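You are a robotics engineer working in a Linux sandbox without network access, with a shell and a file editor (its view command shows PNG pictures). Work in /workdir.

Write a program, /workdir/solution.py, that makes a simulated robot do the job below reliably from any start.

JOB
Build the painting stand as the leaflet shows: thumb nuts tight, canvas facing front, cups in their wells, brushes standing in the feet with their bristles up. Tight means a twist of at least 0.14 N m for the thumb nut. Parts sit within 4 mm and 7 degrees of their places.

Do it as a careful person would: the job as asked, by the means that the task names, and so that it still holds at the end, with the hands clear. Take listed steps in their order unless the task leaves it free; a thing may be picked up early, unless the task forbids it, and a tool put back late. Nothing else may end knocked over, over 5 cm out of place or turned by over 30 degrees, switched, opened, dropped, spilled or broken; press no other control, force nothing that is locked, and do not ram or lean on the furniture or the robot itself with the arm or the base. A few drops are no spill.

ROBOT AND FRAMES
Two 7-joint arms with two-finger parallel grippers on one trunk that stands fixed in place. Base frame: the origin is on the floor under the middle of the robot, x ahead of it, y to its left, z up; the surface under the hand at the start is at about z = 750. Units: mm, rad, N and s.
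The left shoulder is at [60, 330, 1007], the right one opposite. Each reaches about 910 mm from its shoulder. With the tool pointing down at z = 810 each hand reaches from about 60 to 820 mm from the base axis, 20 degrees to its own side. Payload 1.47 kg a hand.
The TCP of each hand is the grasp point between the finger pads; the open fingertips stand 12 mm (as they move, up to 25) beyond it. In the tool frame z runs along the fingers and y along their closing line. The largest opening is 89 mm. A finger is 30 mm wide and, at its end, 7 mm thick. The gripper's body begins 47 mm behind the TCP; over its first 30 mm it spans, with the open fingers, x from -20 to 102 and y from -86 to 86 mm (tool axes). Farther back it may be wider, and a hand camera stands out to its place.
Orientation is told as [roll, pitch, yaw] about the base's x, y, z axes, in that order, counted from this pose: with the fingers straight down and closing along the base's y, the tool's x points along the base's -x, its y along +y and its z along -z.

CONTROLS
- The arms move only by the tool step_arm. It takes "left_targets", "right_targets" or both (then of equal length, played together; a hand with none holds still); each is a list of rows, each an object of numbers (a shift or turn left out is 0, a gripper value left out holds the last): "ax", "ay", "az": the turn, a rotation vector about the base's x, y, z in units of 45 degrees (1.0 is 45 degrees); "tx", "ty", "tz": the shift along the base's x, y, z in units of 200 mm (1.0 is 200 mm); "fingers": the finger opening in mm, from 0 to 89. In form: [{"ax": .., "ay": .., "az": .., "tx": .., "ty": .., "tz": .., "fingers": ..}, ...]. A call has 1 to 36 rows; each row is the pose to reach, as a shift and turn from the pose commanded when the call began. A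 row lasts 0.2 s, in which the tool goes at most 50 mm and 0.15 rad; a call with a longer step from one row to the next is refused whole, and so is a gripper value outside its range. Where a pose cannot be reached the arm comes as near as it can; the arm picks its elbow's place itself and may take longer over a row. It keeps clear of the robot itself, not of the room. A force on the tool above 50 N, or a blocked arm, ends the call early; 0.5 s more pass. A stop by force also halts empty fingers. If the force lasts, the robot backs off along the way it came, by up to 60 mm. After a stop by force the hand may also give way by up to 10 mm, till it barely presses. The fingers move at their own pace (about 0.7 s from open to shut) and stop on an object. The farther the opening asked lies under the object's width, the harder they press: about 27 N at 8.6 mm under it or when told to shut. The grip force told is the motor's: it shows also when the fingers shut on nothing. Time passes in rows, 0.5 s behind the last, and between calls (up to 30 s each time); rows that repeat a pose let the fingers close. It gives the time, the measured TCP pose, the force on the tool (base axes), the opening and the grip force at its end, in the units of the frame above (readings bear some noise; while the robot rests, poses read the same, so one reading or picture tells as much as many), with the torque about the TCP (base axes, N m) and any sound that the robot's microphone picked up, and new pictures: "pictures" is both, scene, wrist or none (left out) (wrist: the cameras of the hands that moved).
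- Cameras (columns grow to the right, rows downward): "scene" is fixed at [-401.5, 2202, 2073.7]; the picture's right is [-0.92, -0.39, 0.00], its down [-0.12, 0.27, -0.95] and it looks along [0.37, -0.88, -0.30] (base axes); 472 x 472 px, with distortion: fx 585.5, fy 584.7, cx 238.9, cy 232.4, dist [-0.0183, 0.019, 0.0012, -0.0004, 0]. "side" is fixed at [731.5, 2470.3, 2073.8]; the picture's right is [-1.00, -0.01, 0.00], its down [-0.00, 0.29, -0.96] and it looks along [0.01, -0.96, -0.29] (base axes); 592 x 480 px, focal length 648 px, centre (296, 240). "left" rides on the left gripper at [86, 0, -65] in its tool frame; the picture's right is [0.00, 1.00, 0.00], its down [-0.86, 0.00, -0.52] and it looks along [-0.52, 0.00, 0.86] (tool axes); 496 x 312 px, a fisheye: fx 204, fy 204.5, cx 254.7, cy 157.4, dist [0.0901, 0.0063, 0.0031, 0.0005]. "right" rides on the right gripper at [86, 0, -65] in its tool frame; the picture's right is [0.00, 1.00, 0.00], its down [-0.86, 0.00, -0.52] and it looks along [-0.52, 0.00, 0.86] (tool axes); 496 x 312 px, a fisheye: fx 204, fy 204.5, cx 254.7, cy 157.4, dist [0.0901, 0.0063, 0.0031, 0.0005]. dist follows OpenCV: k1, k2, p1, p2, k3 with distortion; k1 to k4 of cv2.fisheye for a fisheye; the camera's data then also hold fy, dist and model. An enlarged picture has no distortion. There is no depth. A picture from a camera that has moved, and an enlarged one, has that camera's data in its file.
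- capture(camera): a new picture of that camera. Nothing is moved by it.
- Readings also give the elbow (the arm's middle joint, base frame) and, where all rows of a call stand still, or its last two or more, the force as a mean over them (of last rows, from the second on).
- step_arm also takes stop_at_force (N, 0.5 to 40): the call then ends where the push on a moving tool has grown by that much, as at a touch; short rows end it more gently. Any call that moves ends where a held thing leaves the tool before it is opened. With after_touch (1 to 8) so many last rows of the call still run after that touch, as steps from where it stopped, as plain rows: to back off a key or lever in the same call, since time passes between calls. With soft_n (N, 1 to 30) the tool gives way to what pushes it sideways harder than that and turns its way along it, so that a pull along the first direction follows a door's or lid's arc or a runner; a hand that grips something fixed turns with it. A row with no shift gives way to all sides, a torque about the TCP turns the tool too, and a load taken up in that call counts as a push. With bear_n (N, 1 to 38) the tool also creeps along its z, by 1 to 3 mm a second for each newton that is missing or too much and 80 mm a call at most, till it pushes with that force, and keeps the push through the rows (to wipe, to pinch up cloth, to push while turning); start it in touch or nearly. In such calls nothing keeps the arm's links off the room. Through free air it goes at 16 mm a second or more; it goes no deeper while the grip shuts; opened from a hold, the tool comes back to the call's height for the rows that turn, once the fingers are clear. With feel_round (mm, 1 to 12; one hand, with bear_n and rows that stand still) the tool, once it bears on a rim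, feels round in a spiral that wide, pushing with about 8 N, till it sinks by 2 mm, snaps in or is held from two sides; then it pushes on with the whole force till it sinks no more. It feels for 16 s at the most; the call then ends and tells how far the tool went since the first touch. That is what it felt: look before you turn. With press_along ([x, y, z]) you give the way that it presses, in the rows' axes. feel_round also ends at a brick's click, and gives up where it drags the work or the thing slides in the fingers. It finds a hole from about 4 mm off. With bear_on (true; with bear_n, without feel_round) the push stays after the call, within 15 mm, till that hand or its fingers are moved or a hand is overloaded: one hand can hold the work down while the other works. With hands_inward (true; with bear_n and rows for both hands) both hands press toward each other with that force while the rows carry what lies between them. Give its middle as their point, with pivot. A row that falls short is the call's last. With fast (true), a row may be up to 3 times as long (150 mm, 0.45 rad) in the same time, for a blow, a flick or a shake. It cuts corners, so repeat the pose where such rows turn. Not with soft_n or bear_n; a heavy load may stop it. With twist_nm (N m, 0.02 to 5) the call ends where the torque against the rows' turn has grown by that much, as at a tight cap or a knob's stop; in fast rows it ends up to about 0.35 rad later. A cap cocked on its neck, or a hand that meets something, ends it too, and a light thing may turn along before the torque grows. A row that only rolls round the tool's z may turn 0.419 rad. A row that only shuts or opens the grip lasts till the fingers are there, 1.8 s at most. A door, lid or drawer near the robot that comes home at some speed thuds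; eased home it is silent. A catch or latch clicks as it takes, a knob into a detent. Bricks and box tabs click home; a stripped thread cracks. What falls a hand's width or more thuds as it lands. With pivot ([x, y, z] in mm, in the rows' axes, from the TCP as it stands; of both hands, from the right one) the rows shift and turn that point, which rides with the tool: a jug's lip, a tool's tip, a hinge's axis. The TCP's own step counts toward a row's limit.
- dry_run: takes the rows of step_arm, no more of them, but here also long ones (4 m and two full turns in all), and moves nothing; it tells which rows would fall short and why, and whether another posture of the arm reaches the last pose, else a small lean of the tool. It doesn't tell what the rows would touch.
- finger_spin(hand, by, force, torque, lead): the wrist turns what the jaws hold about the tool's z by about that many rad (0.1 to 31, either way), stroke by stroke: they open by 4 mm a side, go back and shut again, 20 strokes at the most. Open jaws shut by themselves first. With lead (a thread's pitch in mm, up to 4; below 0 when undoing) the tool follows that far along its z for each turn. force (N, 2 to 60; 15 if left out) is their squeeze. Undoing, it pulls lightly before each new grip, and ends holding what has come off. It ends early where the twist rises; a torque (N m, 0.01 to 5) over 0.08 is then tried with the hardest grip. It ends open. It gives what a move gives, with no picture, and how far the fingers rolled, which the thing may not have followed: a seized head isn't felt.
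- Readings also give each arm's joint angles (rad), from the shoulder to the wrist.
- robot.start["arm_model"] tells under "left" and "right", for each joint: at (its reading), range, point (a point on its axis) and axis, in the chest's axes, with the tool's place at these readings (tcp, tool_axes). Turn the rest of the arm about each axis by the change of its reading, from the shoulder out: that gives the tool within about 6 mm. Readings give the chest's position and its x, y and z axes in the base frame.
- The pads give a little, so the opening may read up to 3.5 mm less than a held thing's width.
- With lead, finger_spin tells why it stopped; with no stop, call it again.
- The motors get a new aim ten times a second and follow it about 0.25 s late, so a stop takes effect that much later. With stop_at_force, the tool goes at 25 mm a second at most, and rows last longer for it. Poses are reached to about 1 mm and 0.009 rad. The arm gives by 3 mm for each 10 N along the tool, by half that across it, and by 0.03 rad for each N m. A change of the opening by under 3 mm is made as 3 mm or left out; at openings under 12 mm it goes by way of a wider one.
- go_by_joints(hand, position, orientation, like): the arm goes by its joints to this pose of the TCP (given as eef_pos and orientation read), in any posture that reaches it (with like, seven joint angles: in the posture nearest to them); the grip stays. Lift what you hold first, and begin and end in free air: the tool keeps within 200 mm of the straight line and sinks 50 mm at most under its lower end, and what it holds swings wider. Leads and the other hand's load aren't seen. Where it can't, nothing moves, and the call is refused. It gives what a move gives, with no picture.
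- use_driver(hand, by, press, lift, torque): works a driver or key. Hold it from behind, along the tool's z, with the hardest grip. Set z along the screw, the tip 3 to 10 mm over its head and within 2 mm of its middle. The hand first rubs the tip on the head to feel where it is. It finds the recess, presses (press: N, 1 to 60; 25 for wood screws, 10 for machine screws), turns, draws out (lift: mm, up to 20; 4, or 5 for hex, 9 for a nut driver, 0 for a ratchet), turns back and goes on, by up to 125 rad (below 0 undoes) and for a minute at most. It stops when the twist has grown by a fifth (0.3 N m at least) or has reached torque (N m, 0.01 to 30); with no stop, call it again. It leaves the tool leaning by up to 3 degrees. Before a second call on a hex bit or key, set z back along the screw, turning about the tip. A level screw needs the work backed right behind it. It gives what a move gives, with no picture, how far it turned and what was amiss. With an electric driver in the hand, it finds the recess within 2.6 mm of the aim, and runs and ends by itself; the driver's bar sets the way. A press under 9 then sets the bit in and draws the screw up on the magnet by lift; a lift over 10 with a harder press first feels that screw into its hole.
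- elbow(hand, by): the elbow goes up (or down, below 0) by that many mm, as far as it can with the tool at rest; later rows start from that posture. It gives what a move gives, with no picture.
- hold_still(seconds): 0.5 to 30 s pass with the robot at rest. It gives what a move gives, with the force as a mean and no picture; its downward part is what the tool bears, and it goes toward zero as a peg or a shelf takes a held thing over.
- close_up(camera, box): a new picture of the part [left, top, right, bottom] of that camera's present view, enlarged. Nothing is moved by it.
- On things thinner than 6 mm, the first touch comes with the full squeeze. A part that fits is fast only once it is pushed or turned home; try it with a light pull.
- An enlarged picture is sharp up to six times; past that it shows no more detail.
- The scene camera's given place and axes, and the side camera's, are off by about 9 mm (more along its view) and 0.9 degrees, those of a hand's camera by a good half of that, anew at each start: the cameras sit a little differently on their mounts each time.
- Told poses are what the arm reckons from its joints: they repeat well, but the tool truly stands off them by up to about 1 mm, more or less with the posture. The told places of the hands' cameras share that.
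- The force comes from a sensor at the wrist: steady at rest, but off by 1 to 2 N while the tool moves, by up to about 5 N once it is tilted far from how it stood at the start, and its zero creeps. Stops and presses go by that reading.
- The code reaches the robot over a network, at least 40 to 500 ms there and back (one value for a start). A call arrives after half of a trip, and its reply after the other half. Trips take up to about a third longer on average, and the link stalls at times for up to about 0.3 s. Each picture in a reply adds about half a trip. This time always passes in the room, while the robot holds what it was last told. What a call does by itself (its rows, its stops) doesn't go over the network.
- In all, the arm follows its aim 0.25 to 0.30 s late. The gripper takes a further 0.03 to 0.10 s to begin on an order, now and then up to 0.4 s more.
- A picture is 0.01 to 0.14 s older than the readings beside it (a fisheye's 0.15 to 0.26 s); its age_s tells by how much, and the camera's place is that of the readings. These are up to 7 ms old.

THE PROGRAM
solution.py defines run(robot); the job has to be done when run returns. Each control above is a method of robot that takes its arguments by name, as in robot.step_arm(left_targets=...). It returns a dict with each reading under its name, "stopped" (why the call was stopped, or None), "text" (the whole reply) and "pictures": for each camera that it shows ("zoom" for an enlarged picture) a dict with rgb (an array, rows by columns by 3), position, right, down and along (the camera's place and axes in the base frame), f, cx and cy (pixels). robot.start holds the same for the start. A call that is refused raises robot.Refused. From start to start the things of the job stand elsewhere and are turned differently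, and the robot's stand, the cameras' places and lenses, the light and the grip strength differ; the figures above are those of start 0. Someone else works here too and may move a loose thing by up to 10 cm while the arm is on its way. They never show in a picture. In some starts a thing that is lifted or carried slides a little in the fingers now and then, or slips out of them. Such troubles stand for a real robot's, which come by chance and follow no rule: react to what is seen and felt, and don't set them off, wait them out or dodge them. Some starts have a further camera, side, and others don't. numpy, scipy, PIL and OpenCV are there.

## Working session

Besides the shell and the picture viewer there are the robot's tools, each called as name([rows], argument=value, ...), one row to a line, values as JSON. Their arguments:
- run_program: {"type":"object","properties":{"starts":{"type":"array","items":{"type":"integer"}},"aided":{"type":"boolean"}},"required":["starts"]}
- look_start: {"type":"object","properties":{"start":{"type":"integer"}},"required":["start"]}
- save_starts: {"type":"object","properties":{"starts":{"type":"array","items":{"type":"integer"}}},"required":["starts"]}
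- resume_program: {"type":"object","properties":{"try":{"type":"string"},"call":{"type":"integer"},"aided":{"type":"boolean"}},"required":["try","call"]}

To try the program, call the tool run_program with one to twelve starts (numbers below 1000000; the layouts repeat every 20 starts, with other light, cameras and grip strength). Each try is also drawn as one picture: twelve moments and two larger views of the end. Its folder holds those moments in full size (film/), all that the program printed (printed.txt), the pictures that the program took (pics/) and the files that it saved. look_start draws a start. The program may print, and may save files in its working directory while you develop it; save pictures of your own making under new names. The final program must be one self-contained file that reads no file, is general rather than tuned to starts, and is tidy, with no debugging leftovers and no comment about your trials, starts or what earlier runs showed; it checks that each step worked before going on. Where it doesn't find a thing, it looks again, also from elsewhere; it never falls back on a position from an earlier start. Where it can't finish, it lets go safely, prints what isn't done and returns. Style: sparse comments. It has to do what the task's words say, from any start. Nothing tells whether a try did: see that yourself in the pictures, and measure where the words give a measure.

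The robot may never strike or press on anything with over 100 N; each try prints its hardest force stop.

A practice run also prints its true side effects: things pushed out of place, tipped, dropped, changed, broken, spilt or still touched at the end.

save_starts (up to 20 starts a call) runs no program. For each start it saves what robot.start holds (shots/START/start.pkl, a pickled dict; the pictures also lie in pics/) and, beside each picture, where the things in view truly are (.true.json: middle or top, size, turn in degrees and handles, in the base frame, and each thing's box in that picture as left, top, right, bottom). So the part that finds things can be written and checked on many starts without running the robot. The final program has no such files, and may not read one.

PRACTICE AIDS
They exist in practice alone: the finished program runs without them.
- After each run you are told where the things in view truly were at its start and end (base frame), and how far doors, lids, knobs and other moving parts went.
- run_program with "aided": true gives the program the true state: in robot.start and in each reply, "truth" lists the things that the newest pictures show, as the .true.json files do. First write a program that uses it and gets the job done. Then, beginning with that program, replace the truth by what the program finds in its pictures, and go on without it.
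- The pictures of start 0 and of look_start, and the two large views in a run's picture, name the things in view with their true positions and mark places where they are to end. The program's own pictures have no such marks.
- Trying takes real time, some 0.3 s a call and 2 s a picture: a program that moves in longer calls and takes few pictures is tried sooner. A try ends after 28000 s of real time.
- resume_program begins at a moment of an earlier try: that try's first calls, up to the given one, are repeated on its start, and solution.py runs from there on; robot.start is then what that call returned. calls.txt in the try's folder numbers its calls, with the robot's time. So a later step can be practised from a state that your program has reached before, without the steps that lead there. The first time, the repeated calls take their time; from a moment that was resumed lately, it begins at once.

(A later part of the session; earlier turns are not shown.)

```bash
cd /workdir && python3 sm.py 15
```

```text
015_start0:
 #77 left foot: R take0.43 <#81 left foot the foot lies askew> inspect search R m m d-0.4 ok
 #132 right foot: R m m d19.6 w8.8 d0.1 ok
 #169 left post: L m m d-0.1 after[0.8 -2.8 -0.4|27 7 36]0.71
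 #201 right post: L m m d0.1 ok
 #233 left block: R m m m d0.1 ok
 #269 right block: R m m m m d175.7 w175.7 d175.6 m m d1.6 w1.5 d1.5 m d2.1 after[0.9 -1.3 1.6|-11 -12 -7]0.86
 #337 ledge: L <#349 ledge the left arm was stopped on its way> search L m m m m d0.8 ok
 #416 canvas: R m m m m d0.4 ok
 #466 clamp: R m m m m d62.4 w62.2 d62.2 m m m d62.6 w62.5 d62.6 m m m d63.3 w63.2 d62.8 m m m d63.1 w63.1 d63.0 m m m <#617 clamp the clamp does not go in> m set R m m m m d62.3 w62.2 d62.0 m m m d51.1 w51.0 d50.9 m m m d50.4 w50.2 d50.2 m m m.45 d52.7 w52.5 d53.0 m m m d44.2 w43.4 d43.2 m m m d42.9 w42.4 d42.1 m m m d41.8 w41.4 d40.9 m m m d41.6 w41.6 d41.2 m m m <#885 clamp the clamp does not go in> inspect L m m m m d29.3 w28.9 d28.9 m m m d29.9 w29.1 d28.2 m m m d31.5 w30.9 d30.4 m.35 m.40 m.33 d27.2 w27.1 d26.0 m.40 m.39 m.38 <#1044 clamp the clamp does not go in> inspect L take0.57 m.53 m.54 m.56 m.56 d38.1 w37.9 d37.8 m.56 d38.5 w38.4 d38.2 m.58 m.57 d38.0 w37.9 d37.5 m.57 m.57 m.57 d38.8 w38.7 d37.3 m.58 m.58 m.58 <#1183 clamp the clamp does not go in> m.58 set L take0.60 m.57 m.62 m.65 m.66 d56.0 w55.9 d55.5 m.60 m.62 m.61 d57.3 w57.1 d56.8 m.61 m.60 d57.8 w57.7 d56.6 m.60 m.60 d58.6 w58.4 d57.9 m.59 <#1312 clamp the clamp does not go in> m.49 set R take0.60 <#1331 clamp the clamp lies askew> inspect L m m d35.8 w28.9 d28.0 w-4.2 d-10.7~ after[-0.6 0.1 0.6|2 -24 1]0.59
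 #1375 rail: R take0.25 <#1381 rail the rail is not where it was> search R m m m m d28.9 w28.7 d28.7 m m m d27.6 w27.6 d27.4 m m m d27.3 w27.0 d26.9 m m m d26.5 w26.5 d26.1 m m m <#1547 rail the rail does not go in> m set L m m m m d26.0 w26.0 d25.2 m m d25.5 w25.3 d25.0 m m m d26.1 w26.1 d24.9 m m m d26.2 w26.2 d25.1 m m m <#1700 rail the rail does not go in> m set L m m d25.9 w25.8 d25.4 m m m d14.1 w14.0 d13.5 m m m d15.9 w15.7 d15.4 m m.57 m d17.0 w16.6 d16.5 m m m d24.5 w3.5 d3.7 w3.6 d3.5 m m m d4.6 after[-0.8 0.2 -2.5|-11 12 3]0.20 <#1886 rail the rail does not sit in its place> inspect search <#1909 rail the rail can not be gripped where it lies> inspect <#1917 rail the rail can not be gripped where it lies> inspect <#1921 rail the rail can not be gripped where it lies> inspect <#1925 rail the rail can not be gripped where it lies> <#1925 STOPPED the rail could not be built in: the rail can not be gripped where it lies>
  end #1925 2898s cpu358
015_start3:
 #113 left foot: L m m m m d-0.2 ok
 #162 right foot: R m m m d19.2 w19.0 d18.2 m m d-0.4 ok
 #224 left post: L m unwatched m d25.9 w11.9 d1.5 w1.6 d1.5 m d1.6 after[-0.2 0.0 -1.1|-2 -2 2]0.86
 #264 right post: L m m d-0.4 ok
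 #294 left block: R m m m d0.0 ok
 #330 right block: R m m m d-0.3 ok
 #368 ledge: L m m m m d126.5 w83.1 d0.3 ok
 #420 canvas: R m m d0.3 ok
 #456 clamp: R m m m m d62.2 w62.1 d62.2 m m m d62.5 w62.4 d62.5 m m m d62.5 w62.5 d62.3 m m d62.8 w62.6 d61.5 m m m <#599 clamp the clamp does not go in> m set L m m m d63.1 w63.0 d62.9 m d63.2 w63.2 d63.3 m d62.9 w62.7 d62.8 m m d63.2 w63.2 d62.5 m m m <#716 clamp the clamp does not go in> m set R m m m m d62.7 w62.7 d62.7 m m m d62.5 w62.5 d62.2 m m m d62.2 w62.3 d61.7 m m m d62.7 w62.6 d62.1 m m m <#879 clamp the clamp does not go in> m set L m m m m d62.7 w62.7 d62.5 m d63.1 w63.0 d63.1 m d63.2 w63.2 d63.2 m m m d62.9 w62.9 d62.1 m m m <#1013 clamp the clamp does not go in> m set R m m m m d63.3 w63.2 d63.3 m m m d63.0 w63.1 d62.9 m m m d60.8 w60.8 d59.7 m m m d60.7 w60.5 d59.3 m m m <#1175 clamp the clamp does not go in> m set R m m m m d62.4 w62.3 d62.3 m d62.6 w62.5 d62.4 m m m d62.5 w62.4 d62.2 m d63.6 w63.4 d62.1 m m m <#1305 clamp the clamp does not go in> m set R m m d62.6 w62.8 d62.9 m m m d62.7 w62.6 d62.7 m m m d62.8 w62.8 d62.6 m m m d62.9 w62.6 d62.1 m m <#1442 clamp the clamp does not go in> m set L m m m m d62.9 w62.8 d62.7 m d63.0 w62.8 d62.9 m m m d62.8 w62.7 d61.5 m m m d63.0 w62.9 d61.7 m m m <#1589 clamp the clamp does not go in> m set <#1603 STOPPED the clamp could not be built in: the clamp does not go in>
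  end #1603 1509s cpu159
015_start7:
 #74 left foot: L m m m m d19.3 w0.1 d-0.1 ok
 #126 right foot: R m m m m d-0.1 ok
 #175 left post: L m m d0.1 after[0.4 -1.2 -0.1|-3 -1 41]0.77
 #208 right post: L m m.67 m m d0.3 ok
 #250 left block: R take0.43 <#256 left block the block lies askew> inspect L take0.59 <#266 left block the block lies askew> inspect R m m d-0.1 ok
 #303 right block: R m m m d-0.2 ok
 #342 ledge: L m m m m d0.1 ok
 #392 canvas: R m m m m d-0.3 ok
 #443 clamp: R m m m m d62.0 w61.8 d61.8 m m m d62.9 w62.5 d62.8 m m m d62.9 w62.9 d62.8 m m m d63.2 w62.6 d62.8 m m <#587 clamp the clamp does not go in> m set L m m m m d63.3 w63.2 d63.3 m m m d63.5 w63.4 d63.4 m m m d63.6 w63.5 d63.3 m d63.4 w63.4 d63.4 m m m <#733 clamp the clamp does not go in> m set L m m m m d63.6 w63.3 d63.3 m d63.0 w63.0 d62.9 m m m d63.4 w63.4 d63.3 m m m d63.5 w63.5 d63.3 m <#864 clamp the clamp does not go in> m set R m m m m d62.0 w61.9 d61.9 m m m d56.6 w50.2 d50.3 w49.9 d50.1 m m m d50.5 w43.6 d37.5 w37.2 d37.5 m m m d39.2 w39.2 d39.5 m m m d39.2 w39.1 d39.2 m m m d34.3 w34.1 d33.3 m m m d35.2 w35.2 d35.2 m m m d35.6 w25.6 d25.2 w25.0 d24.8 m m m d30.0 w30.4 d30.0 m m d30.1 w30.1 d29.9 m m d30.4 w30.2 d29.8 m m m <#1208 clamp the clamp does not go in> m set inspect R m m m m d52.6 w52.3 d52.6 m m m d52.5 w52.0 d52.3 m m.51 m.69 d53.3 w53.1 d53.2 m m m d48.9 w48.7 d48.8 m m.52 m.46 d46.3 w46.2 d46.2 m.43 m.40 m.69 d44.1 w44.3 d44.4 m m m d41.5 w41.6 d41.5 m m m <#1452 clamp the clamp does not go in> m set R m m m m d-12.6~ after[-0.0 -0.1 -14.6|2 2 -3]0.54 after[-0.0 -0.4 -7.1|6 -2 -1]0.96
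 #1524 rail: R take0.76 m m m m d19.5 w19.3 d19.2 m m m d20.2 w20.2 d20.2 m m m d21.1 w20.7 d20.9 m m m d20.7 w20.1 d20.0 m m m <#1671 rail the rail does not go in> m set L take0.77 m m m m d20.2 w20.1 d19.9 m m d19.7 w19.7 d19.6 m m m d18.1 w18.1 d18.4 m m m d16.7 w16.6 d16.9 m m m <#1826 rail the rail does not go in> m set L m m m d16.4 w16.4 d16.2 m m m d17.1 w17.0 d16.8 m m d16.4 w16.4 d16.4 m m m d17.2 w17.1 d17.1 m <#1954 rail the rail does not go in> m set R m m m d9.3 w6.2 d5.7 w5.1 d5.5 m m m d6.2 w5.9 d5.9 m.46 m.51 m.43 d5.7 w5.5 d5.4 m.46 m.45 m.50 d5.9 w5.3 d5.0 m.47 m.48 m <#2112 rail the rail does not go in> m set R m m d15.8 w15.7 d16.0 m m m d15.9 w15.7 d16.0 m m m d15.9 w15.8 d16.1 m m m d16.0 w15.7 d16.1 m m m <#2259 rail the rail does not go in> m set R m m m d15.9 w15.8 d16.0 m m d16.3 w16.1 d16.4 m m m d16.6 w16.4 d16.6 m m m d16.4 w16.4 d16.4 m m m <#2401 rail the rail does not go in> m set R m m m d15.5 w15.4 d15.7 m d16.8 w16.3 d16.5 m d16.3 w16.2 d16.1 m m m d15.9 w15.8 d15.8 m <#2507 rail the rail does not go in> m set R take0.77 m m m m d16.1 w16.1 d16.6 m d16.5 w16.4 d16.8 m d16.7 w16.3 d16.7 m m d16.0 w16.1 d16.3 m m m <#2628 rail the rail does not go in> m set <#2641 STOPPED the rail could not be built in: the rail does not go in>
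  end #2641 2180s cpu267
015_start10:
 #77 left foot: R m m d-0.3 ok
 #110 right foot: R m m d12.0 w0.1 d-0.1 ok
 #147 left post: L m m m d-0.2 after[0.2 -0.9 -0.1|6 2 -2]0.69
 #185 right post: L m m m m d24.3 w0.2 d0.3 ok
 #231 left block: inspect R m m m d0.8 ok
 #273 right block: R take0.75 m m m d0.2 ok
 #311 ledge: L m m m m d-0.1 ok
 #363 canvas: R m m m d0.2 ok
 #407 clamp: R m m m m d61.9 w62.1 d62.3 m m m d63.4 w63.0 d63.0 m m m d63.3 w62.9 d63.1 m m m d62.7 w62.7 d62.2 m m m <#558 clamp the clamp does not go in> m set R m m m m d61.9 w61.9 d61.7 m d62.8 w62.8 d62.8 m m d50.6 w50.5 d50.6 m m m d50.3 w50.1 d50.5 m m m d38.1 w38.0 d38.2 m m m d38.6 w38.1 d38.3 m m d38.8 w38.7 d38.5 m m m d38.0 w37.7 d37.5 m m <#787 clamp the clamp does not go in> inspect L m m m m d63.2 w62.9 d62.8 m m m d61.2 w61.0 d60.6 m m m d60.6 w60.6 d60.3 m m m d60.6 w60.5 d60.6 m m m <#945 clamp the clamp does not go in> m set L m m m m d60.5 w60.6 d60.7 m m m d60.7 w60.4 d60.1 m m m d60.7 w60.3 d60.4 m m m d60.2 w59.8 d60.1 m m m <#1105 clamp the clamp does not go in> m set R take0.09 <#1125 clamp the clamp is not where it was> search L m m m m d60.8 w60.7 d60.5 m m m d60.9 w60.8 d60.5 m m m d60.5 w60.4 d60.5 m m m d60.9 w60.4 d60.0 m m m <#1291 clamp the clamp does not go in> m set R m m m d63.0 w63.2 d63.3 m d63.8 w63.6 d63.5 m m m d62.7 w62.5 d62.0 m m m d63.1 w62.9 d62.4 m m m <#1430 clamp the clamp does not go in> m set R m m m d62.7 w62.6 d62.7 m m m d51.0 w50.9 d50.8 m m m d51.0 w50.8 d50.8 m m m d50.7 w50.5 d50.5 m m m d44.0 w43.7 d43.3 m m m d43.7 w43.2 d43.4 m m m d43.8 w43.7 d43.4 m m d43.9 w43.3 d43.0 m m m <#1681 clamp the clamp does not go in> <#1688 STOPPED the clamp could not be built in: the clamp does not go in>
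  end #1688 1715s cpu184
```

```bash
cd /workdir; grep -n -A22 '===== clamp' runs/015_start3/log.txt | cut -c1-235; ls runs/015_start3/d04[6-9]*
```

```text
158:[456 568s c95] ===== clamp
159-[456 568s c96] plan clamp right direct cost 1.32 tip [ 0. -0. -3.] w 49.00 pick z [ 0. -0. -1.] put z [ 0.  0. -1.] x [0. 1. 0.]
160-[464 580s c97] take clamp [ 0.15 -0.8  -0.18  1.04  0.19  0.4 ] 0.97
161-[467 584s c97] down None [ 0.24 -0.4  -0.6  -3.04  1.82 -0.78] [ 0.1 -0.2 -0.3]
162-[468 585s c97] gripped 49.30 [ 0.  -0.5  0.1] [0.1  0.03 0.  ]
163-[469 586s c97] lifted None 49.30 [ 0.  -0.4 -1. ] [0.05 0.02 0.  ]
164-[474 590s c97] measure [0.98] clamp [ 0.  -0.   0.3  2.4 -1.9 -1.7] 0.98 post [0. 0. 0. 0. 0. 0.] 0.00 post [0. 0. 0. 0. 0. 0.] 0.00 
165-[478 598s c98] watched True [ 389.    72.3 1068.1] [ 0.69  0.   -0.72]
166-[484 598s c98] measure [0.93] clamp [-0.6  0.  -0.2  2.1 -0.   2. ] 0.93 post [ 2.2  2.2 -0.6 -0.  -0.  -0. ] 0.73 post [ 1.9  0.2 -2.9 -0.   0.  -0. ] 0.75 [-1.9 -0.5 -0.1  8.2 -2.8  3.2]
167-[484 598s c98] off [ 2.63  1.09 -2.04  2.27  1.09 -1.57] [-3.56 -3.28 -2.7 ]
168-[491 600s c99] measure [0.95] clamp [-0.  -0.1 -0.4 -1.   0.5 -2. ] 0.95 post [ 1.4  0.8 -0.5 -0.  -0.  -0. ] 0.78 post [ 1.4 -0.1 -0.5 -0.   0.   0. ] 0.75 [-2.  -0.1 -0.2  8.2 -3.6  3.2]
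169-[491 600s c99] off [ 1.93  0.18 -0.6   1.59  0.18 -1.19] [ 4.47  1.21 -2.55]
170-[498 602s c99] measure [0.95] clamp [ 0.1 -0.1  0.2  0.7  0.4  1.7] 0.95 post [ 1.2  0.  -0.6 -0.  -0.  -0. ] 0.76 post [ 0.9 -0.3 -0.6 -0.   0.   0. ] 0.74 [-1.6 -0.2 -0.5  8.8 -3.3  2.8]
171-[498 602s c99] off [ 1.01 -0.74 -0.79  0.36 -0.74 -1.28] [ 3.74  0.83 -4.9 ]
172-[501 608s c99] descent True left 62.23 [ 0.4 -0.4  0.3] [0.03 0.06 0.01]
173-[502 611s c99] wiggled 62.13 [-0.1 -0.5  4.9]
174-[504 614s c99] descent True left 62.23 [ 0.  -0.5  0.7] [ 0.13 -0.01  0.01]
175-[511 615s c99] measure [0.95] clamp [ 0.1  0.1  0.2 -2.  -0.8 -1.5] 0.95 post [ 1.4 -0.1 -0.  -0.  -0.  -0. ] 0.82 post [ 1.4 -0.2  0.  -0.   0.   0. ] 0.76 [-2.   0.1 -0.2  8.5 -2.1  2.4]
176-[511 615s c99] off [ 1.5  -0.1  -0.29  1.94 -0.1  -0.25] [-0.21  2.62  3.34]
177-[518 618s c100] measure [0.95] clamp [-0.1  0.2  0.2  1.1  0.1  0.4] 0.95 post [ 0.9  0.3  0.1 -0.  -0.  -0. ] 0.81 post [ 1.  -0.1  0.2 -0.   0.   0. ] 0.77 [-1.8  0.1 -0.1  7.7 -3.1  2.9]
178-[518 618s c100] off [ 0.67  0.1  -0.01  1.24  0.1  -0.49] [ 3.63 -3.54  4.27]
179-[525 620s c100] measure [0.95] clamp [-0.2 -0.1 -0.2 -0.7 -0.  -0.7] 0.95 post [ 0.2 -0.1 -0.2 -0.  -0.  -0. ] 0.81 post [ 0.6 -0.3 -0.4 -0.   0.   0. ] 0.76 [-2.   0.1 -0.2  8.  -3.2  2.6]
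180-[525 620s c100] off [ 1.63 -0.11 -0.12  1.41 -0.11 -0.57] [ 3.39 -3.48 -1.65]
runs/015_start3/d0464_take.jpg
runs/015_start3/d0474_measure.jpg
runs/015_start3/d0484_measure.jpg
runs/015_start3/d0491_measure.jpg
runs/015_start3/d0498_measure.jpg
```

```bash
cd /workdir && cat > vv.py <<'E'
"""python3 vv.py out scale files... (stacked)"""
import sys
from PIL import Image
ims=[Image.open(f) for f in sys.argv[3:]];s=float(sys.argv[2])
M=Image.new('RGB',(max(i.width for i in ims),sum(i.height for i in ims)));y=0
for i in ims: M.paste(i,(0,y));y+=i.height
M.resize((int(M.width*s),int(M.height*s)),Image.LANCZOS).save('v/'+sys.argv[1]+'.png')
E
python3 vv.py a 1 runs/015_start3/d0498_measure.jpg
```

```text
(no output)
```

View /workdir/v/a.png

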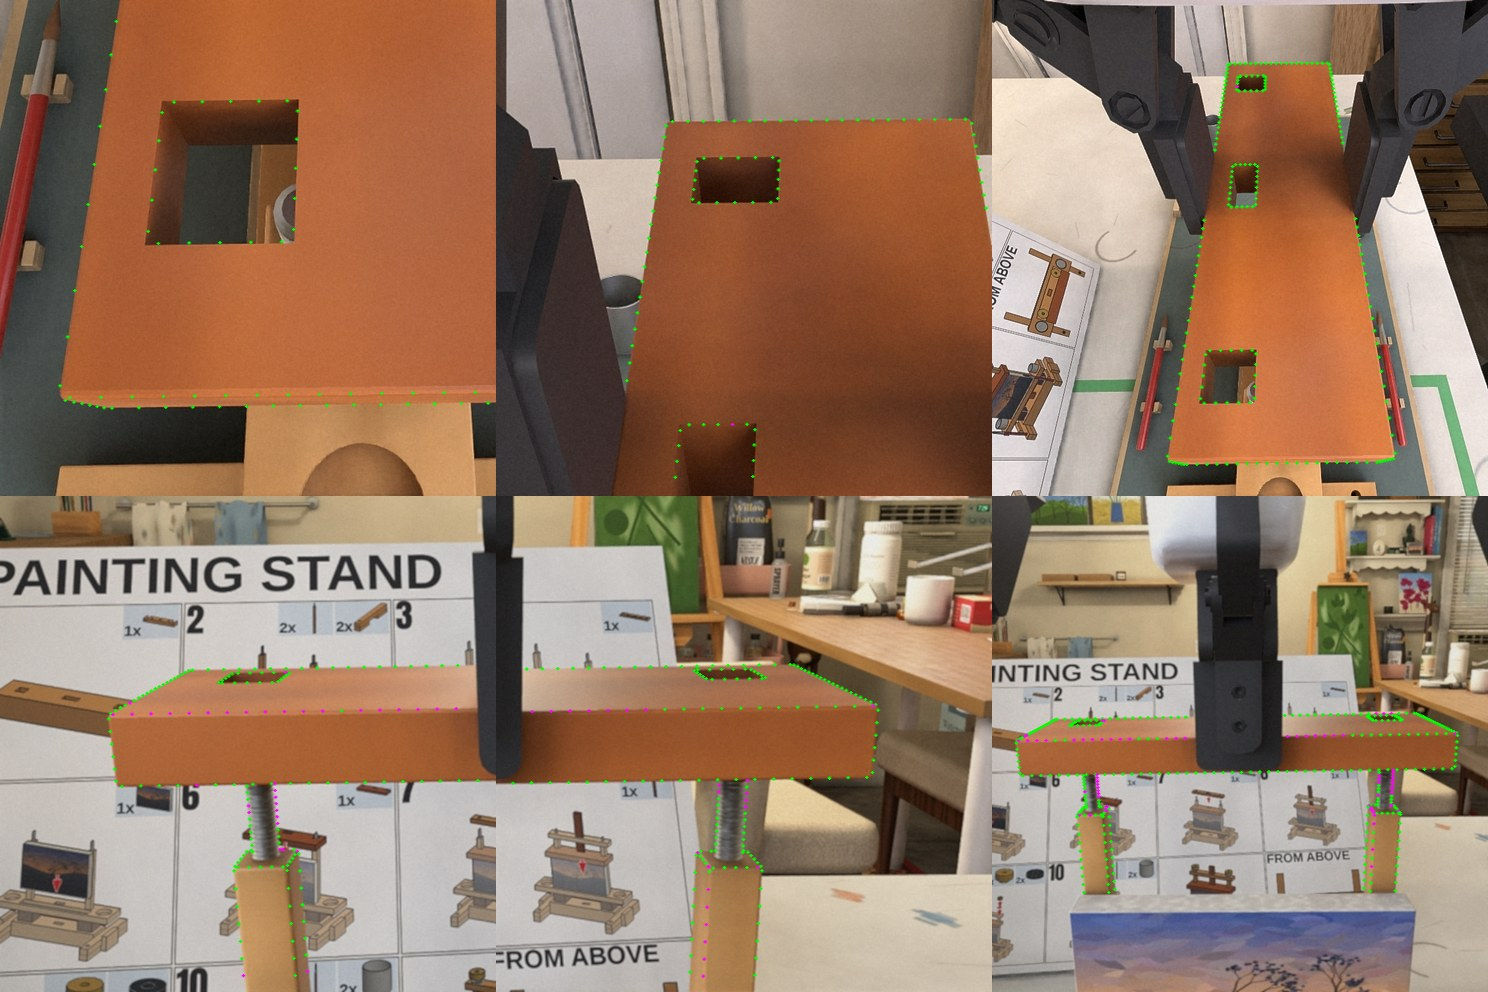

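```bash
cd /workdir && grep -A12 '===== ledge' runs/015_start0/log.txt | cut -c1-200; grep -A21 '^#349 ' runs/015_start0/texts.txt | grep -v -e chest -e allow -e right_ -e elbow | cut -c1-250; ls runs/015_start0/d020*; python3 vv.py a 0.75 runs/015_start0/d0201_after.jpg runs/015_start7/d0256_take.jpg
```

```text
[337 597s c66] ===== ledge
[337 597s c67] plan ledge left direct cost 4.64 tip [-24.  -9.   4.] w 7.50 pick z [-0.  0. -1.] put z [ 0. -0. -1.] x [-0. -1.  0.]
[343 610s c67] take ledge [-0.49  1.29  0.58 -0.2  -0.2   6.65] 0.99
[346 617s c67] down None [-0.18  0.31  0.01  0.18  4.2  -1.28] [ 0.3 -0.4 -0.2]
[347 618s c67] gripped 7.20 [-0.4 -0.6  0.6] [ 0.17 -0.02  0.01]
[348 620s c67] lifted None 7.20 [ 0.1 -0.2 -1.3] [ 0.01  0.02 -0.01]
[349 622s c67] TROUBLE ledge the left arm was stopped on its way
[351 625s c67] search ledge [464.62 298.71 761.67]
[367 646s c70] found ledge [482.05 309.66 768.63] [-0.  0.  1.] 0.99 0.23 True True
[367 646s c70] plan ledge left direct cost 4.66 tip [-24.  -9.   4.] w 7.50 pick z [-0.  0. -1.] put z [ 0. -0. -1.] x [-0. -1.  0.]
[371 657s c70] take ledge [ 0.83  0.95  1.05  0.25 -0.64  4.22] 0.99
[374 664s c70] down None [-0.13 -0.02  0.38 -0.25  0.63  1.76] [ 0.7 -0.3  0. ]
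[375 666s c70] gripped 7.60 [ 0.4 -0.2  0.2] [0.09 0.07 0.  ]
#349 go_by_joints {'hand': 'left', 'position': [507.0666067461028, 240.541722599219, 1045.0507963326772], 'orientation': [-0.0013988921924571462, -0.0061837861514271175, 1.576499050582334]}
clock: 621.9
left_eef_pos: [492.8, 286.0, 885.1]
left_orientation: [-0.018, 0.005, 1.571]
left_wrist_force: [5.8, -2.4, 6.7]
left_ft_torque: [0.34, 0.48, 0.03]
left_width: 0.0
left_grip_force: 21.9
left_joint angles: [0.403, -0.017, -0.305, 2.316, -0.002, 0.822, -1.47]
stopped (left hand): the held thing left the tool; the commanded pose is now the measured one
#350 go_by_joints {'hand': 'left', 'position': [441.013262138362, 290.0744705095716, 817.228673369721], 'orientation': [0.002195122775545344, -0.000192411912196766, 1.5729999812247195]}
runs/015_start0/d0201_after.jpg
runs/015_start0/d0207_take.jpg
```

View /workdir/v/a.png

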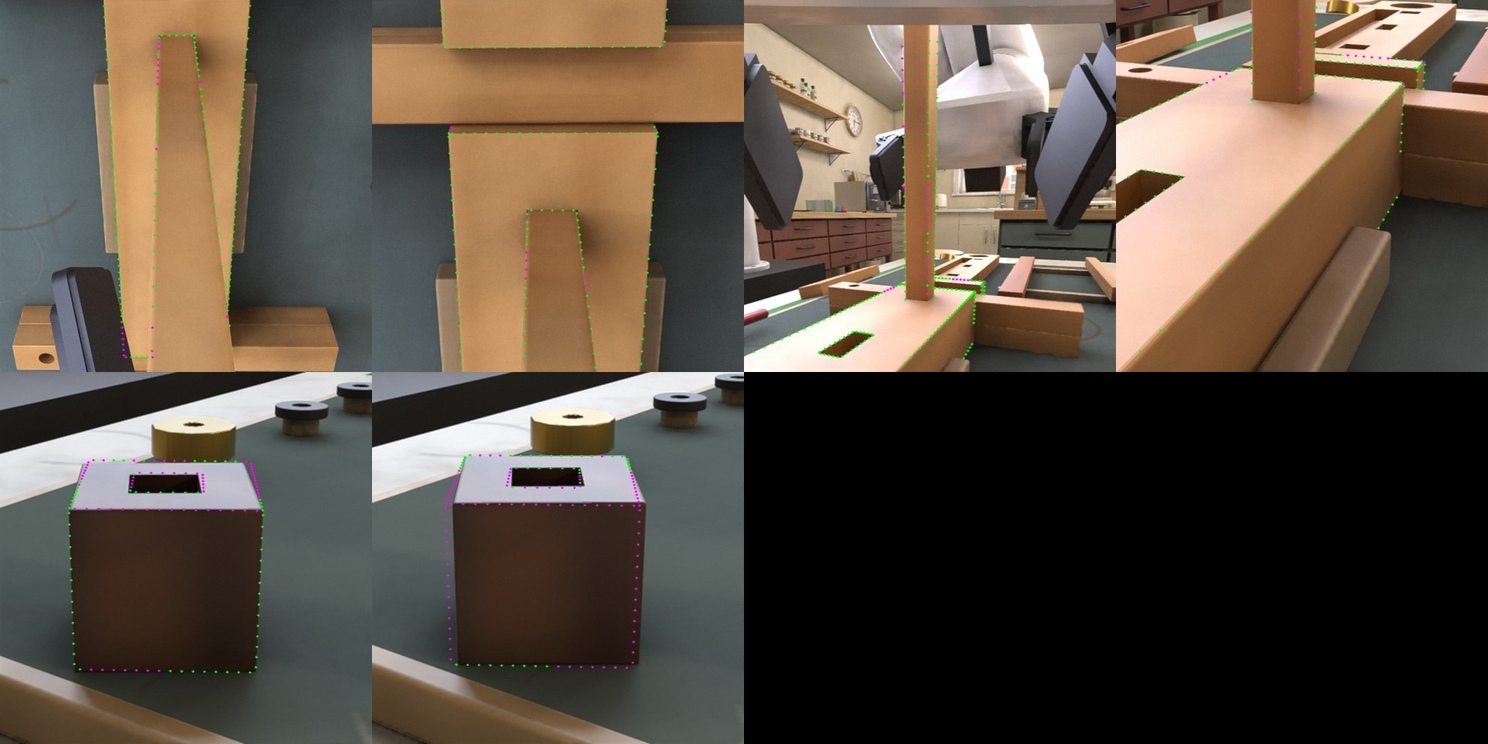

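```bash
cd /workdir && wc -l src/*.py && cat src/00_head.py src/10_shape.py src/15_kinds.py
```

```text
   154 src/00_head.py
   113 src/10_shape.py
   127 src/15_kinds.py
    25 src/20_paint.py
   197 src/30_fit.py
   253 src/35_find.py
   140 src/40_kin.py
   120 src/45_arm.py
   361 src/50_plan.py
   222 src/60_look.py
   255 src/70_act.py
   266 src/80_job.py
  2233 total
"""Builds the painting stand of the leaflet with two arms and their hand cameras.

Lengths are in mm, angles in rad, forces in N. A pose is a 4 x 4 matrix in the base frame.
"""
import contextlib
import copy
import functools
import itertools

import cv2
import numpy as np
from scipy.sparse.csgraph import dijkstra
from scipy.spatial.transform import Rotation

HANDS = ('left', 'right')
X, Y, Z = np.eye(3)
DEG = np.pi / 180


# ---------------------------------------------------------------- geometry

def turn(vector):
    return cv2.Rodrigues(np.asarray(vector, float))[0]


def turn_of(R):
    return Rotation.from_matrix(R[:3, :3]).as_rotvec()


def pose(p=(0, 0, 0), R=None):
    T = np.eye(4)
    T[:3, 3] = p
    if R is not None:
        T[:3, :3] = R
    return T


def spin(vector):
    return pose(R=turn(vector))


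def inv(T):
    return pose(-T[:3, :3].T @ T[:3, 3], T[:3, :3].T)


def apply(T, points):
    return np.asarray(points, float) @ T[:3, :3].T + T[:3, 3]


def nudged(T, twist):
    """T shifted and turned about its own origin, both in base axes."""
    return pose(T[:3, 3] + twist[:3], turn(twist[3:]) @ T[:3, :3])


def twist_between(A, B):
    return np.r_[B[:3, 3] - A[:3, 3], turn_of(B[:3, :3] @ A[:3, :3].T)]


def norm(v):
    return np.linalg.norm(v, axis=-1)


def unit(v):
    v = np.asarray(v, float)
    return v / (norm(v)[..., None] + 1e-12)


def cross(a, b):
    return a[..., [1, 2, 0]] * b[..., [2, 0, 1]] - a[..., [2, 0, 1]] * b[..., [1, 2, 0]]


def angle(a, b):
    return np.arccos(np.clip(np.sum(unit(a) * unit(b), axis=-1), -1, 1))


CORNERS = np.array(list(itertools.product((-1., 1.), repeat=3)))


class Boxes:
    """A set of oriented boxes."""

    def __init__(self, centre=(), half=(), axes=None):
        self.centre = np.asarray(centre, float).reshape(-1, 3)
        self.half = np.asarray(half, float).reshape(-1, 3)
        self.axes = np.tile(np.eye(3), (len(self.half), 1, 1)) if axes is None else np.asarray(axes)

    @staticmethod
    def spans(*spans):
        s = np.array(spans, float).reshape(-1, 3, 2)
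        return Boxes(s.mean(2), np.abs(s[..., 1] - s[..., 0]) / 2)

    @staticmethod
    def join(sets):
        sets = [Boxes()] + list(sets)
        return Boxes(*(np.concatenate([getattr(s, k) for s in sets]) for k in ('centre', 'half', 'axes')))

    def __len__(self):
        return len(self.half)

    def __add__(self, other):
        return Boxes.join([self, other])

    def __getitem__(self, which):
        return Boxes(self.centre[which], self.half[which], self.axes[which].reshape(-1, 3, 3))

    def at(self, T):
        return Boxes(apply(T, self.centre), self.half, T[:3, :3] @ self.axes)

    def grown(self, by):
        return Boxes(self.centre, np.maximum(self.half + by, 0.01), self.axes)

    def corners(self):
        return (self.centre[:, None] + (CORNERS * self.half[:, None]) @ self.axes.transpose(0, 2, 1)).reshape(-1, 3)

    def distance(self, points):
        """From each point to each box."""
        local = (np.asarray(points)[None] - self.centre[:, None]) @ self.axes
        return norm(np.maximum(np.abs(local) - self.half[:, None], 0)).T

    def hides(self, points, eye):
        if not len(self) or not len(points):
            return np.zeros(len(points), bool)
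        start = (points[None] - self.centre[:, None]) @ self.axes
        ray = (eye - points)[None] @ self.axes
        ray[np.abs(ray) < 1e-9] = 1e-9
        a, b = (-self.half[:, None] - start) / ray, (self.half[:, None] - start) / ray
        enter, leave = np.minimum(a, b).max(2), np.maximum(a, b).min(2)
        return ((leave > np.maximum(enter, 0)) & (enter < 1)).any(0)

    def gaps(self, other, limit=40.0):
        """Per box, a lower bound of its distance to the other set; below 0 where they overlap."""
        out = np.full(len(self), limit)
        if not len(self) or not len(other):
            return out
        i, j = np.nonzero(other.distance(self.centre) - norm(self.half)[:, None] < limit)
        if not len(i):
            return out
        A, a, b = self.axes[i].transpose(0, 2, 1), self.half[i], other.half[j]
        R = A @ other.axes[j]
        t = np.einsum('nij,nj->ni', A, other.centre[j] - self.centre[i])
        M = np.abs(R)
        gap = np.maximum((np.abs(t) - a - np.einsum('nij,nj->ni', M, b)).max(1),
                         (np.abs(np.einsum('ni,nij->nj', t, R)) - b - np.einsum('ni,nij->nj', a, M)).max(1))
        p, q = [1, 2, 0], [2, 0, 1]
        across = (np.abs(t[:, q, None] * R[:, p] - t[:, p, None] * R[:, q])
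                  - a[:, p, None] * M[:, q] - a[:, q, None] * M[:, p]
                  - b[:, None, p] * M[:, :, q] - b[:, None, q] * M[:, :, p])
        length = np.sqrt(np.maximum(1 - R ** 2, 1e-12))
        gap = np.maximum(gap, np.where(length > 0.05, across / length, -1e9).max((1, 2)))
        np.minimum.at(out, i, gap)
        return out

    def gap(self, other, limit=40.0):
        return self.gaps(other, limit).min(initial=limit)


# ---------------------------------------------------------------- shapes

BEVEL = 0.5


class Shape:
    """What a part fills (boxes) and shows (edges), in its own frame."""

    def __init__(self, paint, step=2.5):
        self.paint, self.step = paint, step
        self.solid = Boxes()
        self.opaque = Boxes()
        self.rows = []
        self.tubes = []

    def fill(self, *spans):
        self.solid += Boxes.spans(*spans)
        self.opaque += Boxes.spans(*spans).grown(-0.15)
        return self

    def edge(self, a, b, n1, n2, depth, hole=False, count=None):
        a, b = np.array(a, float), np.array(b, float)
        length = norm(b - a)
        count = count or int(np.clip(round(length / self.step), 5, 48))
        margin = min(1.0, 0.2 * length) / length
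        weight = 1.5 if hole else np.sqrt(length / count / self.step)
        for t in np.linspace(margin, 1 - margin, count):
            self.rows.append(np.r_[a + t * (b - a), (b - a) / length, n1, n2, depth, hole, weight])

    def prism(self, outline, axis, low, high, sides=True):
        """Edges of a counter-clockwise outline drawn out along an axis."""
        u, v, w = np.roll(np.eye(3), -axis - 1, 0)
        points = [a * u + b * v for a, b in outline]
        for before, a, b in zip(points[-1:] + points, points, points[1:] + points[:1]):
            normal, previous = unit(cross(b - a, w)), unit(cross(a - before, w))
            for level, cap in ((low, -w), (high, w)):
                self.edge(a + level * w, b + level * w, cap, normal, high - low)
            if sides and cross(previous, normal) @ w > 0:
                self.edge(a + low * w, a + high * w, previous, normal, min(norm(b - a), norm(a - before)))
        return self

    def slab(self, x, y, z):
        self.prism([(x[0], y[0]), (x[1], y[0]), (x[1], y[1]), (x[0], y[1])], 2, *z)
        return self.fill((x, y, z))

    def slot(self, x, y, size, *levels):
        """Rims of a rectangular hole; a level is (z, the side that the face looks to)."""
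        a, b = size[0] / 2, size[1] / 2
        for z, side in levels:
            for s in (-1, 1):
                self.edge((x + s * a, y - b, z), (x + s * a, y + b, z), side * Z, -s * X, 99, True)
                self.edge((x - a, y + s * b, z), (x + a, y + s * b, z), side * Z, -s * Y, 99, True)
        return self

    def ring(self, x, y, radius, *levels, hole=True, depth=99, count=20):
        for z, side in levels:
            for t in np.arange(count) * 2 * np.pi / count:
                out = np.array([np.cos(t), np.sin(t), 0])
                self.rows.append(np.r_[np.array([x, y, z]) + radius * out, cross(Z, out), side * Z,
                                       -out if hole else out, depth, hole, 1.5 if hole else 1.0])
        return self

    def tube(self, low, high, radius, top=None, painted=True):
        self.tubes.append((low, high, radius, radius if top is None else top, painted))
        return self

    def done(self):
        self.table = np.array(self.rows).reshape(-1, 15)
        corners = self.solid.corners()
        self.low, self.high = corners.min(0), corners.max(0)
        points = np.random.default_rng(0).uniform(self.low, self.high, (400, 3))
        self.core = points[self.opaque.distance(points).min(1) == 0][:80]
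        return self

    def scaled(self, scale):
        shape = copy.copy(self)
        shape.table = np.c_[self.table[:, :3] * scale, self.table[:, 3:]]
        shape.opaque = Boxes(self.opaque.centre * scale, self.opaque.half * scale)
        return shape

    def seen_from(self, eye, focal):
        """Edge points facing the eye: places, tangents, outward sides, weights, and
        kinds (0 outline, 1 crease, 2 rim of a hole, 3 outline of another colour)."""
        t = self.table
        way = eye - t[:, :3]
        far = norm(way)
        f1, f2 = (way * t[:, 6:9]).sum(1) / far, (way * t[:, 9:12]).sum(1) / far
        hole = t[:, 13] > 0
        crease = (np.minimum(f1, f2) > 0) & ~hole
        narrow = np.minimum(f1, f2) * t[:, 12] * focal / far < 5
        keep = np.where(hole, f1 > 0.15, (np.maximum(f1, f2) > 0) & ~(crease & narrow))
        kind = np.where(hole, 2, crease * 1)
        out = t[:, 6:9] + t[:, 9:12]
        graze = unit(cross(way, t[:, 3:6]))
        graze = np.where(crease[:, None], unit(out), graze * np.sign((graze * out).sum(1))[:, None])
        P = t[:, :3] + BEVEL * (graze - out) * ~hole[:, None]
        parts = [(P[keep], t[keep, 3:6], out[keep], t[keep, 14], kind[keep])]
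        reach = np.hypot(eye[0], eye[1])
        for low, high, r0, r1, painted in self.tubes:
            if reach > 1.5 * r0:
                s = np.linspace(0.08, 0.92, int(np.clip((high - low) / self.step * 1.5, 4, 30)))
                for side in (-1, 1):
                    t = np.arctan2(eye[1], eye[0]) + side * np.arccos(r0 / reach)
                    out = np.array([np.cos(t), np.sin(t), 0])
                    a, b = r0 * out + low * Z, r1 * out + high * Z
                    ones = np.ones((len(s), 1))
                    parts.append((a + s[:, None] * (b - a), ones * unit(b - a), ones * out, ones[:, 0],
                                  np.full(len(s), 0 if painted else 3)))
        P, tangent, out, weight, kind = (np.concatenate(c) for c in zip(*parts))
        keep = ~self.opaque.hides(P + 0.4 * out, eye)
        return P[keep], tangent[keep], out[keep], weight[keep], kind[keep]


def rotations(axis, count, flip=None):
    turns = [spin(axis * 2 * np.pi * k / count) for k in range(count)]
    return turns + ([T @ spin(flip * np.pi) for T in turns] if flip is not None else [])


class Kind(Shape):
    """A part of the kit. Its frame lies as the stand's does once it is built in:
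    x to the back, y to the left, z up."""

    def __init__(self, name, paint, grams, turns=(np.eye(4),), rests=(Z,), step=2.5):
        super().__init__(paint, step)
        self.name, self.weight, self.turns, self.rests = name, grams / 102, list(turns), rests
        self.pinches, self.props = [], Boxes()
        self.round = len(self.turns) >= 12
        self.handle, self.upright = np.zeros(3), 0.0
        self.heart, self.aside, self.perch = np.zeros(3), np.zeros(3), 0.0

    def fancy(self, grasps, middles):
        """What speaks against these grasps for building it in."""
        coaxial = (1 + grasps[..., 2, 2]) * 50 + norm(grasps[..., :2, 3])
        return norm(middles - self.handle) / 35 + self.upright * coaxial

    def way(self, T):
        """The level direction in which it is longest at this pose."""
        return unit(T[:3, np.argmax((self.high - self.low) * norm(T[:2, :3].T))] * (1, 1, 0))

    def props_at(self, T):
        way = self.way(T)
        return self.props.at(pose(T[:3, 3], np.c_[way, cross(Z, way), Z]))

    def pinch(self, axis, *faces):
        """The fingers may close along this axis on these spans."""
        self.pinches.append((axis, Boxes.spans(*faces)))
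        return self

    def bar(self, x, y, z, *axes):
        for axis in axes:
            self.pinch(axis, (x, y, z))
        return self.slab(x, y, z)

    def disc(self, radius, low, high):
        for a in (0, 30 * DEG, 60 * DEG):
            self.solid += Boxes([(0, 0, (low + high) / 2)], [(radius, 0.27 * radius, (high - low) / 2)]).at(spin(a * Z))
            self.solid += Boxes([(0, 0, (low + high) / 2)], [(0.27 * radius, radius, (high - low) / 2)]).at(spin(a * Z))
        for a in (0, 45 * DEG):
            self.opaque += Boxes([(0, 0, (low + high) / 2)], [(0.7 * radius, 0.7 * radius, (high - low) / 2 - 0.1)]).at(spin(a * Z))
        return self


POST_Y, FOOT_Y, WELL_Y, BRUSH_X, BEAM_TOP, SHOULDER, GROOVE = 66.0, 100.0, 102.0, -64.0, 32.0, 89.0, -1.0


def kit():
    both = (-1, 1)
    beam = Kind('beam', 'beech', 200)
    a, b = FOOT_Y - 9.3, FOOT_Y + 9.3
    beam.prism([(-120, 0), (120, 0), (120, 32), (b, 32), (b, 12), (a, 12), (a, 32), (-a, 32), (-a, 12), (-b, 12),
                (-b, 32), (-120, 32)], 0, -24, 24)
    beam.fill(*[((-24, 24), y, (0, 32)) for y in ((-a, a), (b, 120), (-120, -b))], ((-24, 24), (-120, 120), (0, 12)))
    beam.slot(0, 0, (8.5, 20.5), (32, 1))

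    post = Kind('post', 'beech', 22, rotations(Z, 4), (X,)).bar((-6, 6), (-6, 6), (-111, SHOULDER), 0)
    post.tube(SHOULDER, 111, 3, painted=False).ring(0, 0, 3, (111, 1), hole=False, count=12)
    post.solid += Boxes.spans(((-3, 3), (-3, 3), (SHOULDER, 111)))
    post.opaque += Boxes.spans(((-2.1, 2.1), (-2.1, 2.1), (SHOULDER, 110.8)))

    foot = Kind('foot', 'beech', 42, rests=(Z, Y, X))
    foot.prism([(-13, -80), (13, -80), (13, 80), (-13, 80), (-13, 24.4), (-0.7, 24.4), (-0.7, -24.4), (-13, -24.4)],
               1, -9, 9).ring(BRUSH_X, 0, 3.8, (13, 1))
    legs = [(x, (-9, 9), (-13, 13)) for x in ((-80, -24.4), (24.4, 80))]
    bridge = ((-24.4, 24.4), (-9, 9), (-0.7, 13))
    foot.fill(bridge, *legs).pinch(1, bridge, *legs).pinch(2, legs[0]).pinch(2, legs[1])

    block = Kind('block', 'walnut', 18, rotations(Z, 4, X), step=2.0).bar((-16, 16), (-16, 16), (-15, 15), 0, 2)
    block.slot(0, 0, (12.8, 12.8), (15, 1), (-15, -1))

    faces = ((7, 1), (-7, -1))
    ledge = Kind('ledge', 'beech', 100, rests=(Z, X)).bar((-27.5, 27.5), (-124, 124), (-7, 7), 0, 2)
    ledge.pinch(0, ((-27.5, -20), (-50, 50), (GROOVE + 1, 7)))
    ledge.solid = Boxes.spans(((-27.5, 27.5), (-124, 124), (-7, GROOVE)), ((-27.5, -20), (-76, 76), (-7, 7)),
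                              ((-3, 27.5), (-76, 76), (-7, 7)), *[((-27.5, 27.5), (s * 76, s * 124), (-7, 7)) for s in both])
    ledge.slot(5.5, 0, (9.1, 21.1), *faces).slot(-11.5, 0, (17, 152), (7, 1))
    clamp = Kind('clamp', 'cherry', 70, rotations(X, 2), (Z, X)).bar((-24.5, 24.5), (-84, 84), (-7, 7), 0, 2)
    clamp.slot(12.5, 0, (9, 21), *faces)
    rail = Kind('rail', 'beech', 30, rotations(Z, 2, X), (Z, X)).bar((-12, 12), (-84, 84), (-6, 6), 0, 2)
    rail.slot(0, 0, (9, 21), (6, 1), (-6, -1))
    for side in both:
        beam.slot(0, side * POST_Y, (12.1, 12.1), (32, 1))
        ledge.slot(5.5, side * POST_Y, (12.6, 12.6), *faces).ring(-0.5, side * WELL_Y, 15.4, (7, 1), count=32)
        clamp.slot(12.5, side * POST_Y, (12.6, 12.6), *faces)
        rail.ring(0, side * POST_Y, 3.6, (6, 1), (-6, -1))

    canvas = Kind('canvas', 'linen', 60, rests=(Z, X, Y), step=4).bar((-8, 8), (-75, 75), (-50, 50), 0)
    mast = Kind('mast', 'cherry', 25, rotations(Z, 2, X), (X, Y)).bar((-4, 4), (-10, 10), (-120, 120), 0, 1)

    washer = Kind('washer', 'steel', 8, rotations(Z, 24, X), step=1.5).disc(10, -2, 2)
    washer.ring(0, 0, 10, (2, 1), (-2, -1), hole=False, depth=4, count=32).ring(0, 0, 3.6, (2, 1), (-2, -1))
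    washer.pinch(0, ((-10, 10), (-1, 1), (-2, 2)))

    nut = Kind('nut', 'brass', 45, rotations(Z, 12), (Z, X), 1.5).disc(13, -2, 7.5).disc(8, -7.5, -2)
    nut.prism([(13.5 * np.cos(t), 13.5 * np.sin(t)) for t in (np.arange(12) + 0.5) * 30 * DEG], 2, -2, 7.5, False)
    nut.ring(0, 0, 3.2, (7.5, 1), (-7.5, -1)).ring(0, 0, 8, (-7.5, -1), hole=False, depth=5)
    nut.pinch(0, ((-13, 13), (-3, 3), (-2, 7.5)))

    cup = Kind('cup', 'steel', 10, rotations(Z, 24), (Z, X), 2.0).disc(15, -14, 14).tube(-14, 14, 15)
    cup.ring(0, 0, 15, (-14, -1), hole=False, count=32).ring(0, 0, 14.7, (14, 1), count=48)
    cup.pinch(0, ((-15, 15), (-1, 1), (-14, 14)))

    brush = Kind('brush', 'red', 6, rotations(Z, 24), (X,)).fill(((-3.6, 3.6), (-3.6, 3.6), (-65, 65)))
    brush.opaque = Boxes.spans(((-2.4, 2.4), (-2.4, 2.4), (-64, 48)))
    brush.tube(-63, 26, 3.6).tube(26, 48, 3.5, 2.8, False).ring(0, 0, 3.2, (-65, -1), hole=False, count=10)
    brush.pinch(0, ((-3.6, 3.6), (-1, 1), (-65, 26)))
    post.handle, brush.handle, nut.upright = -45 * Z, -15 * Z, 10.0
    canvas.props = Boxes.spans(*[((-41, 41), (s * 8.5, s * 15), (-50, -37)) for s in both])
    post.props = mast.props = Boxes.spans(*[((s * 64, s * 75), (-24, 24), (-13, -5)) for s in both])
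    brush.props = Boxes.spans(*[((s * 25, s * 35), (-9.5, 9.5), (-10, 3)) for s in both])
    washer.props = Boxes.spans(((-4, 4), (-4, 4), (-9, -2)))
    post.heart, brush.heart, canvas.aside = -11 * Z, -18 * Z, -16 * X
    post.perch = mast.perch = washer.perch = brush.perch = 7.0
    return {k.name: k.done() for k in (beam, post, foot, block, ledge, canvas, clamp, rail, mast, washer, nut, cup, brush)}


KIT = kit()
STOCK = [KIT[name] for name in ('ledge', 'clamp', 'canvas', 'mast', 'post', 'post', 'foot', 'foot', 'rail', 'block',
                                'block', 'brush', 'brush', 'nut', 'nut', 'cup', 'cup', 'washer', 'washer')]
```

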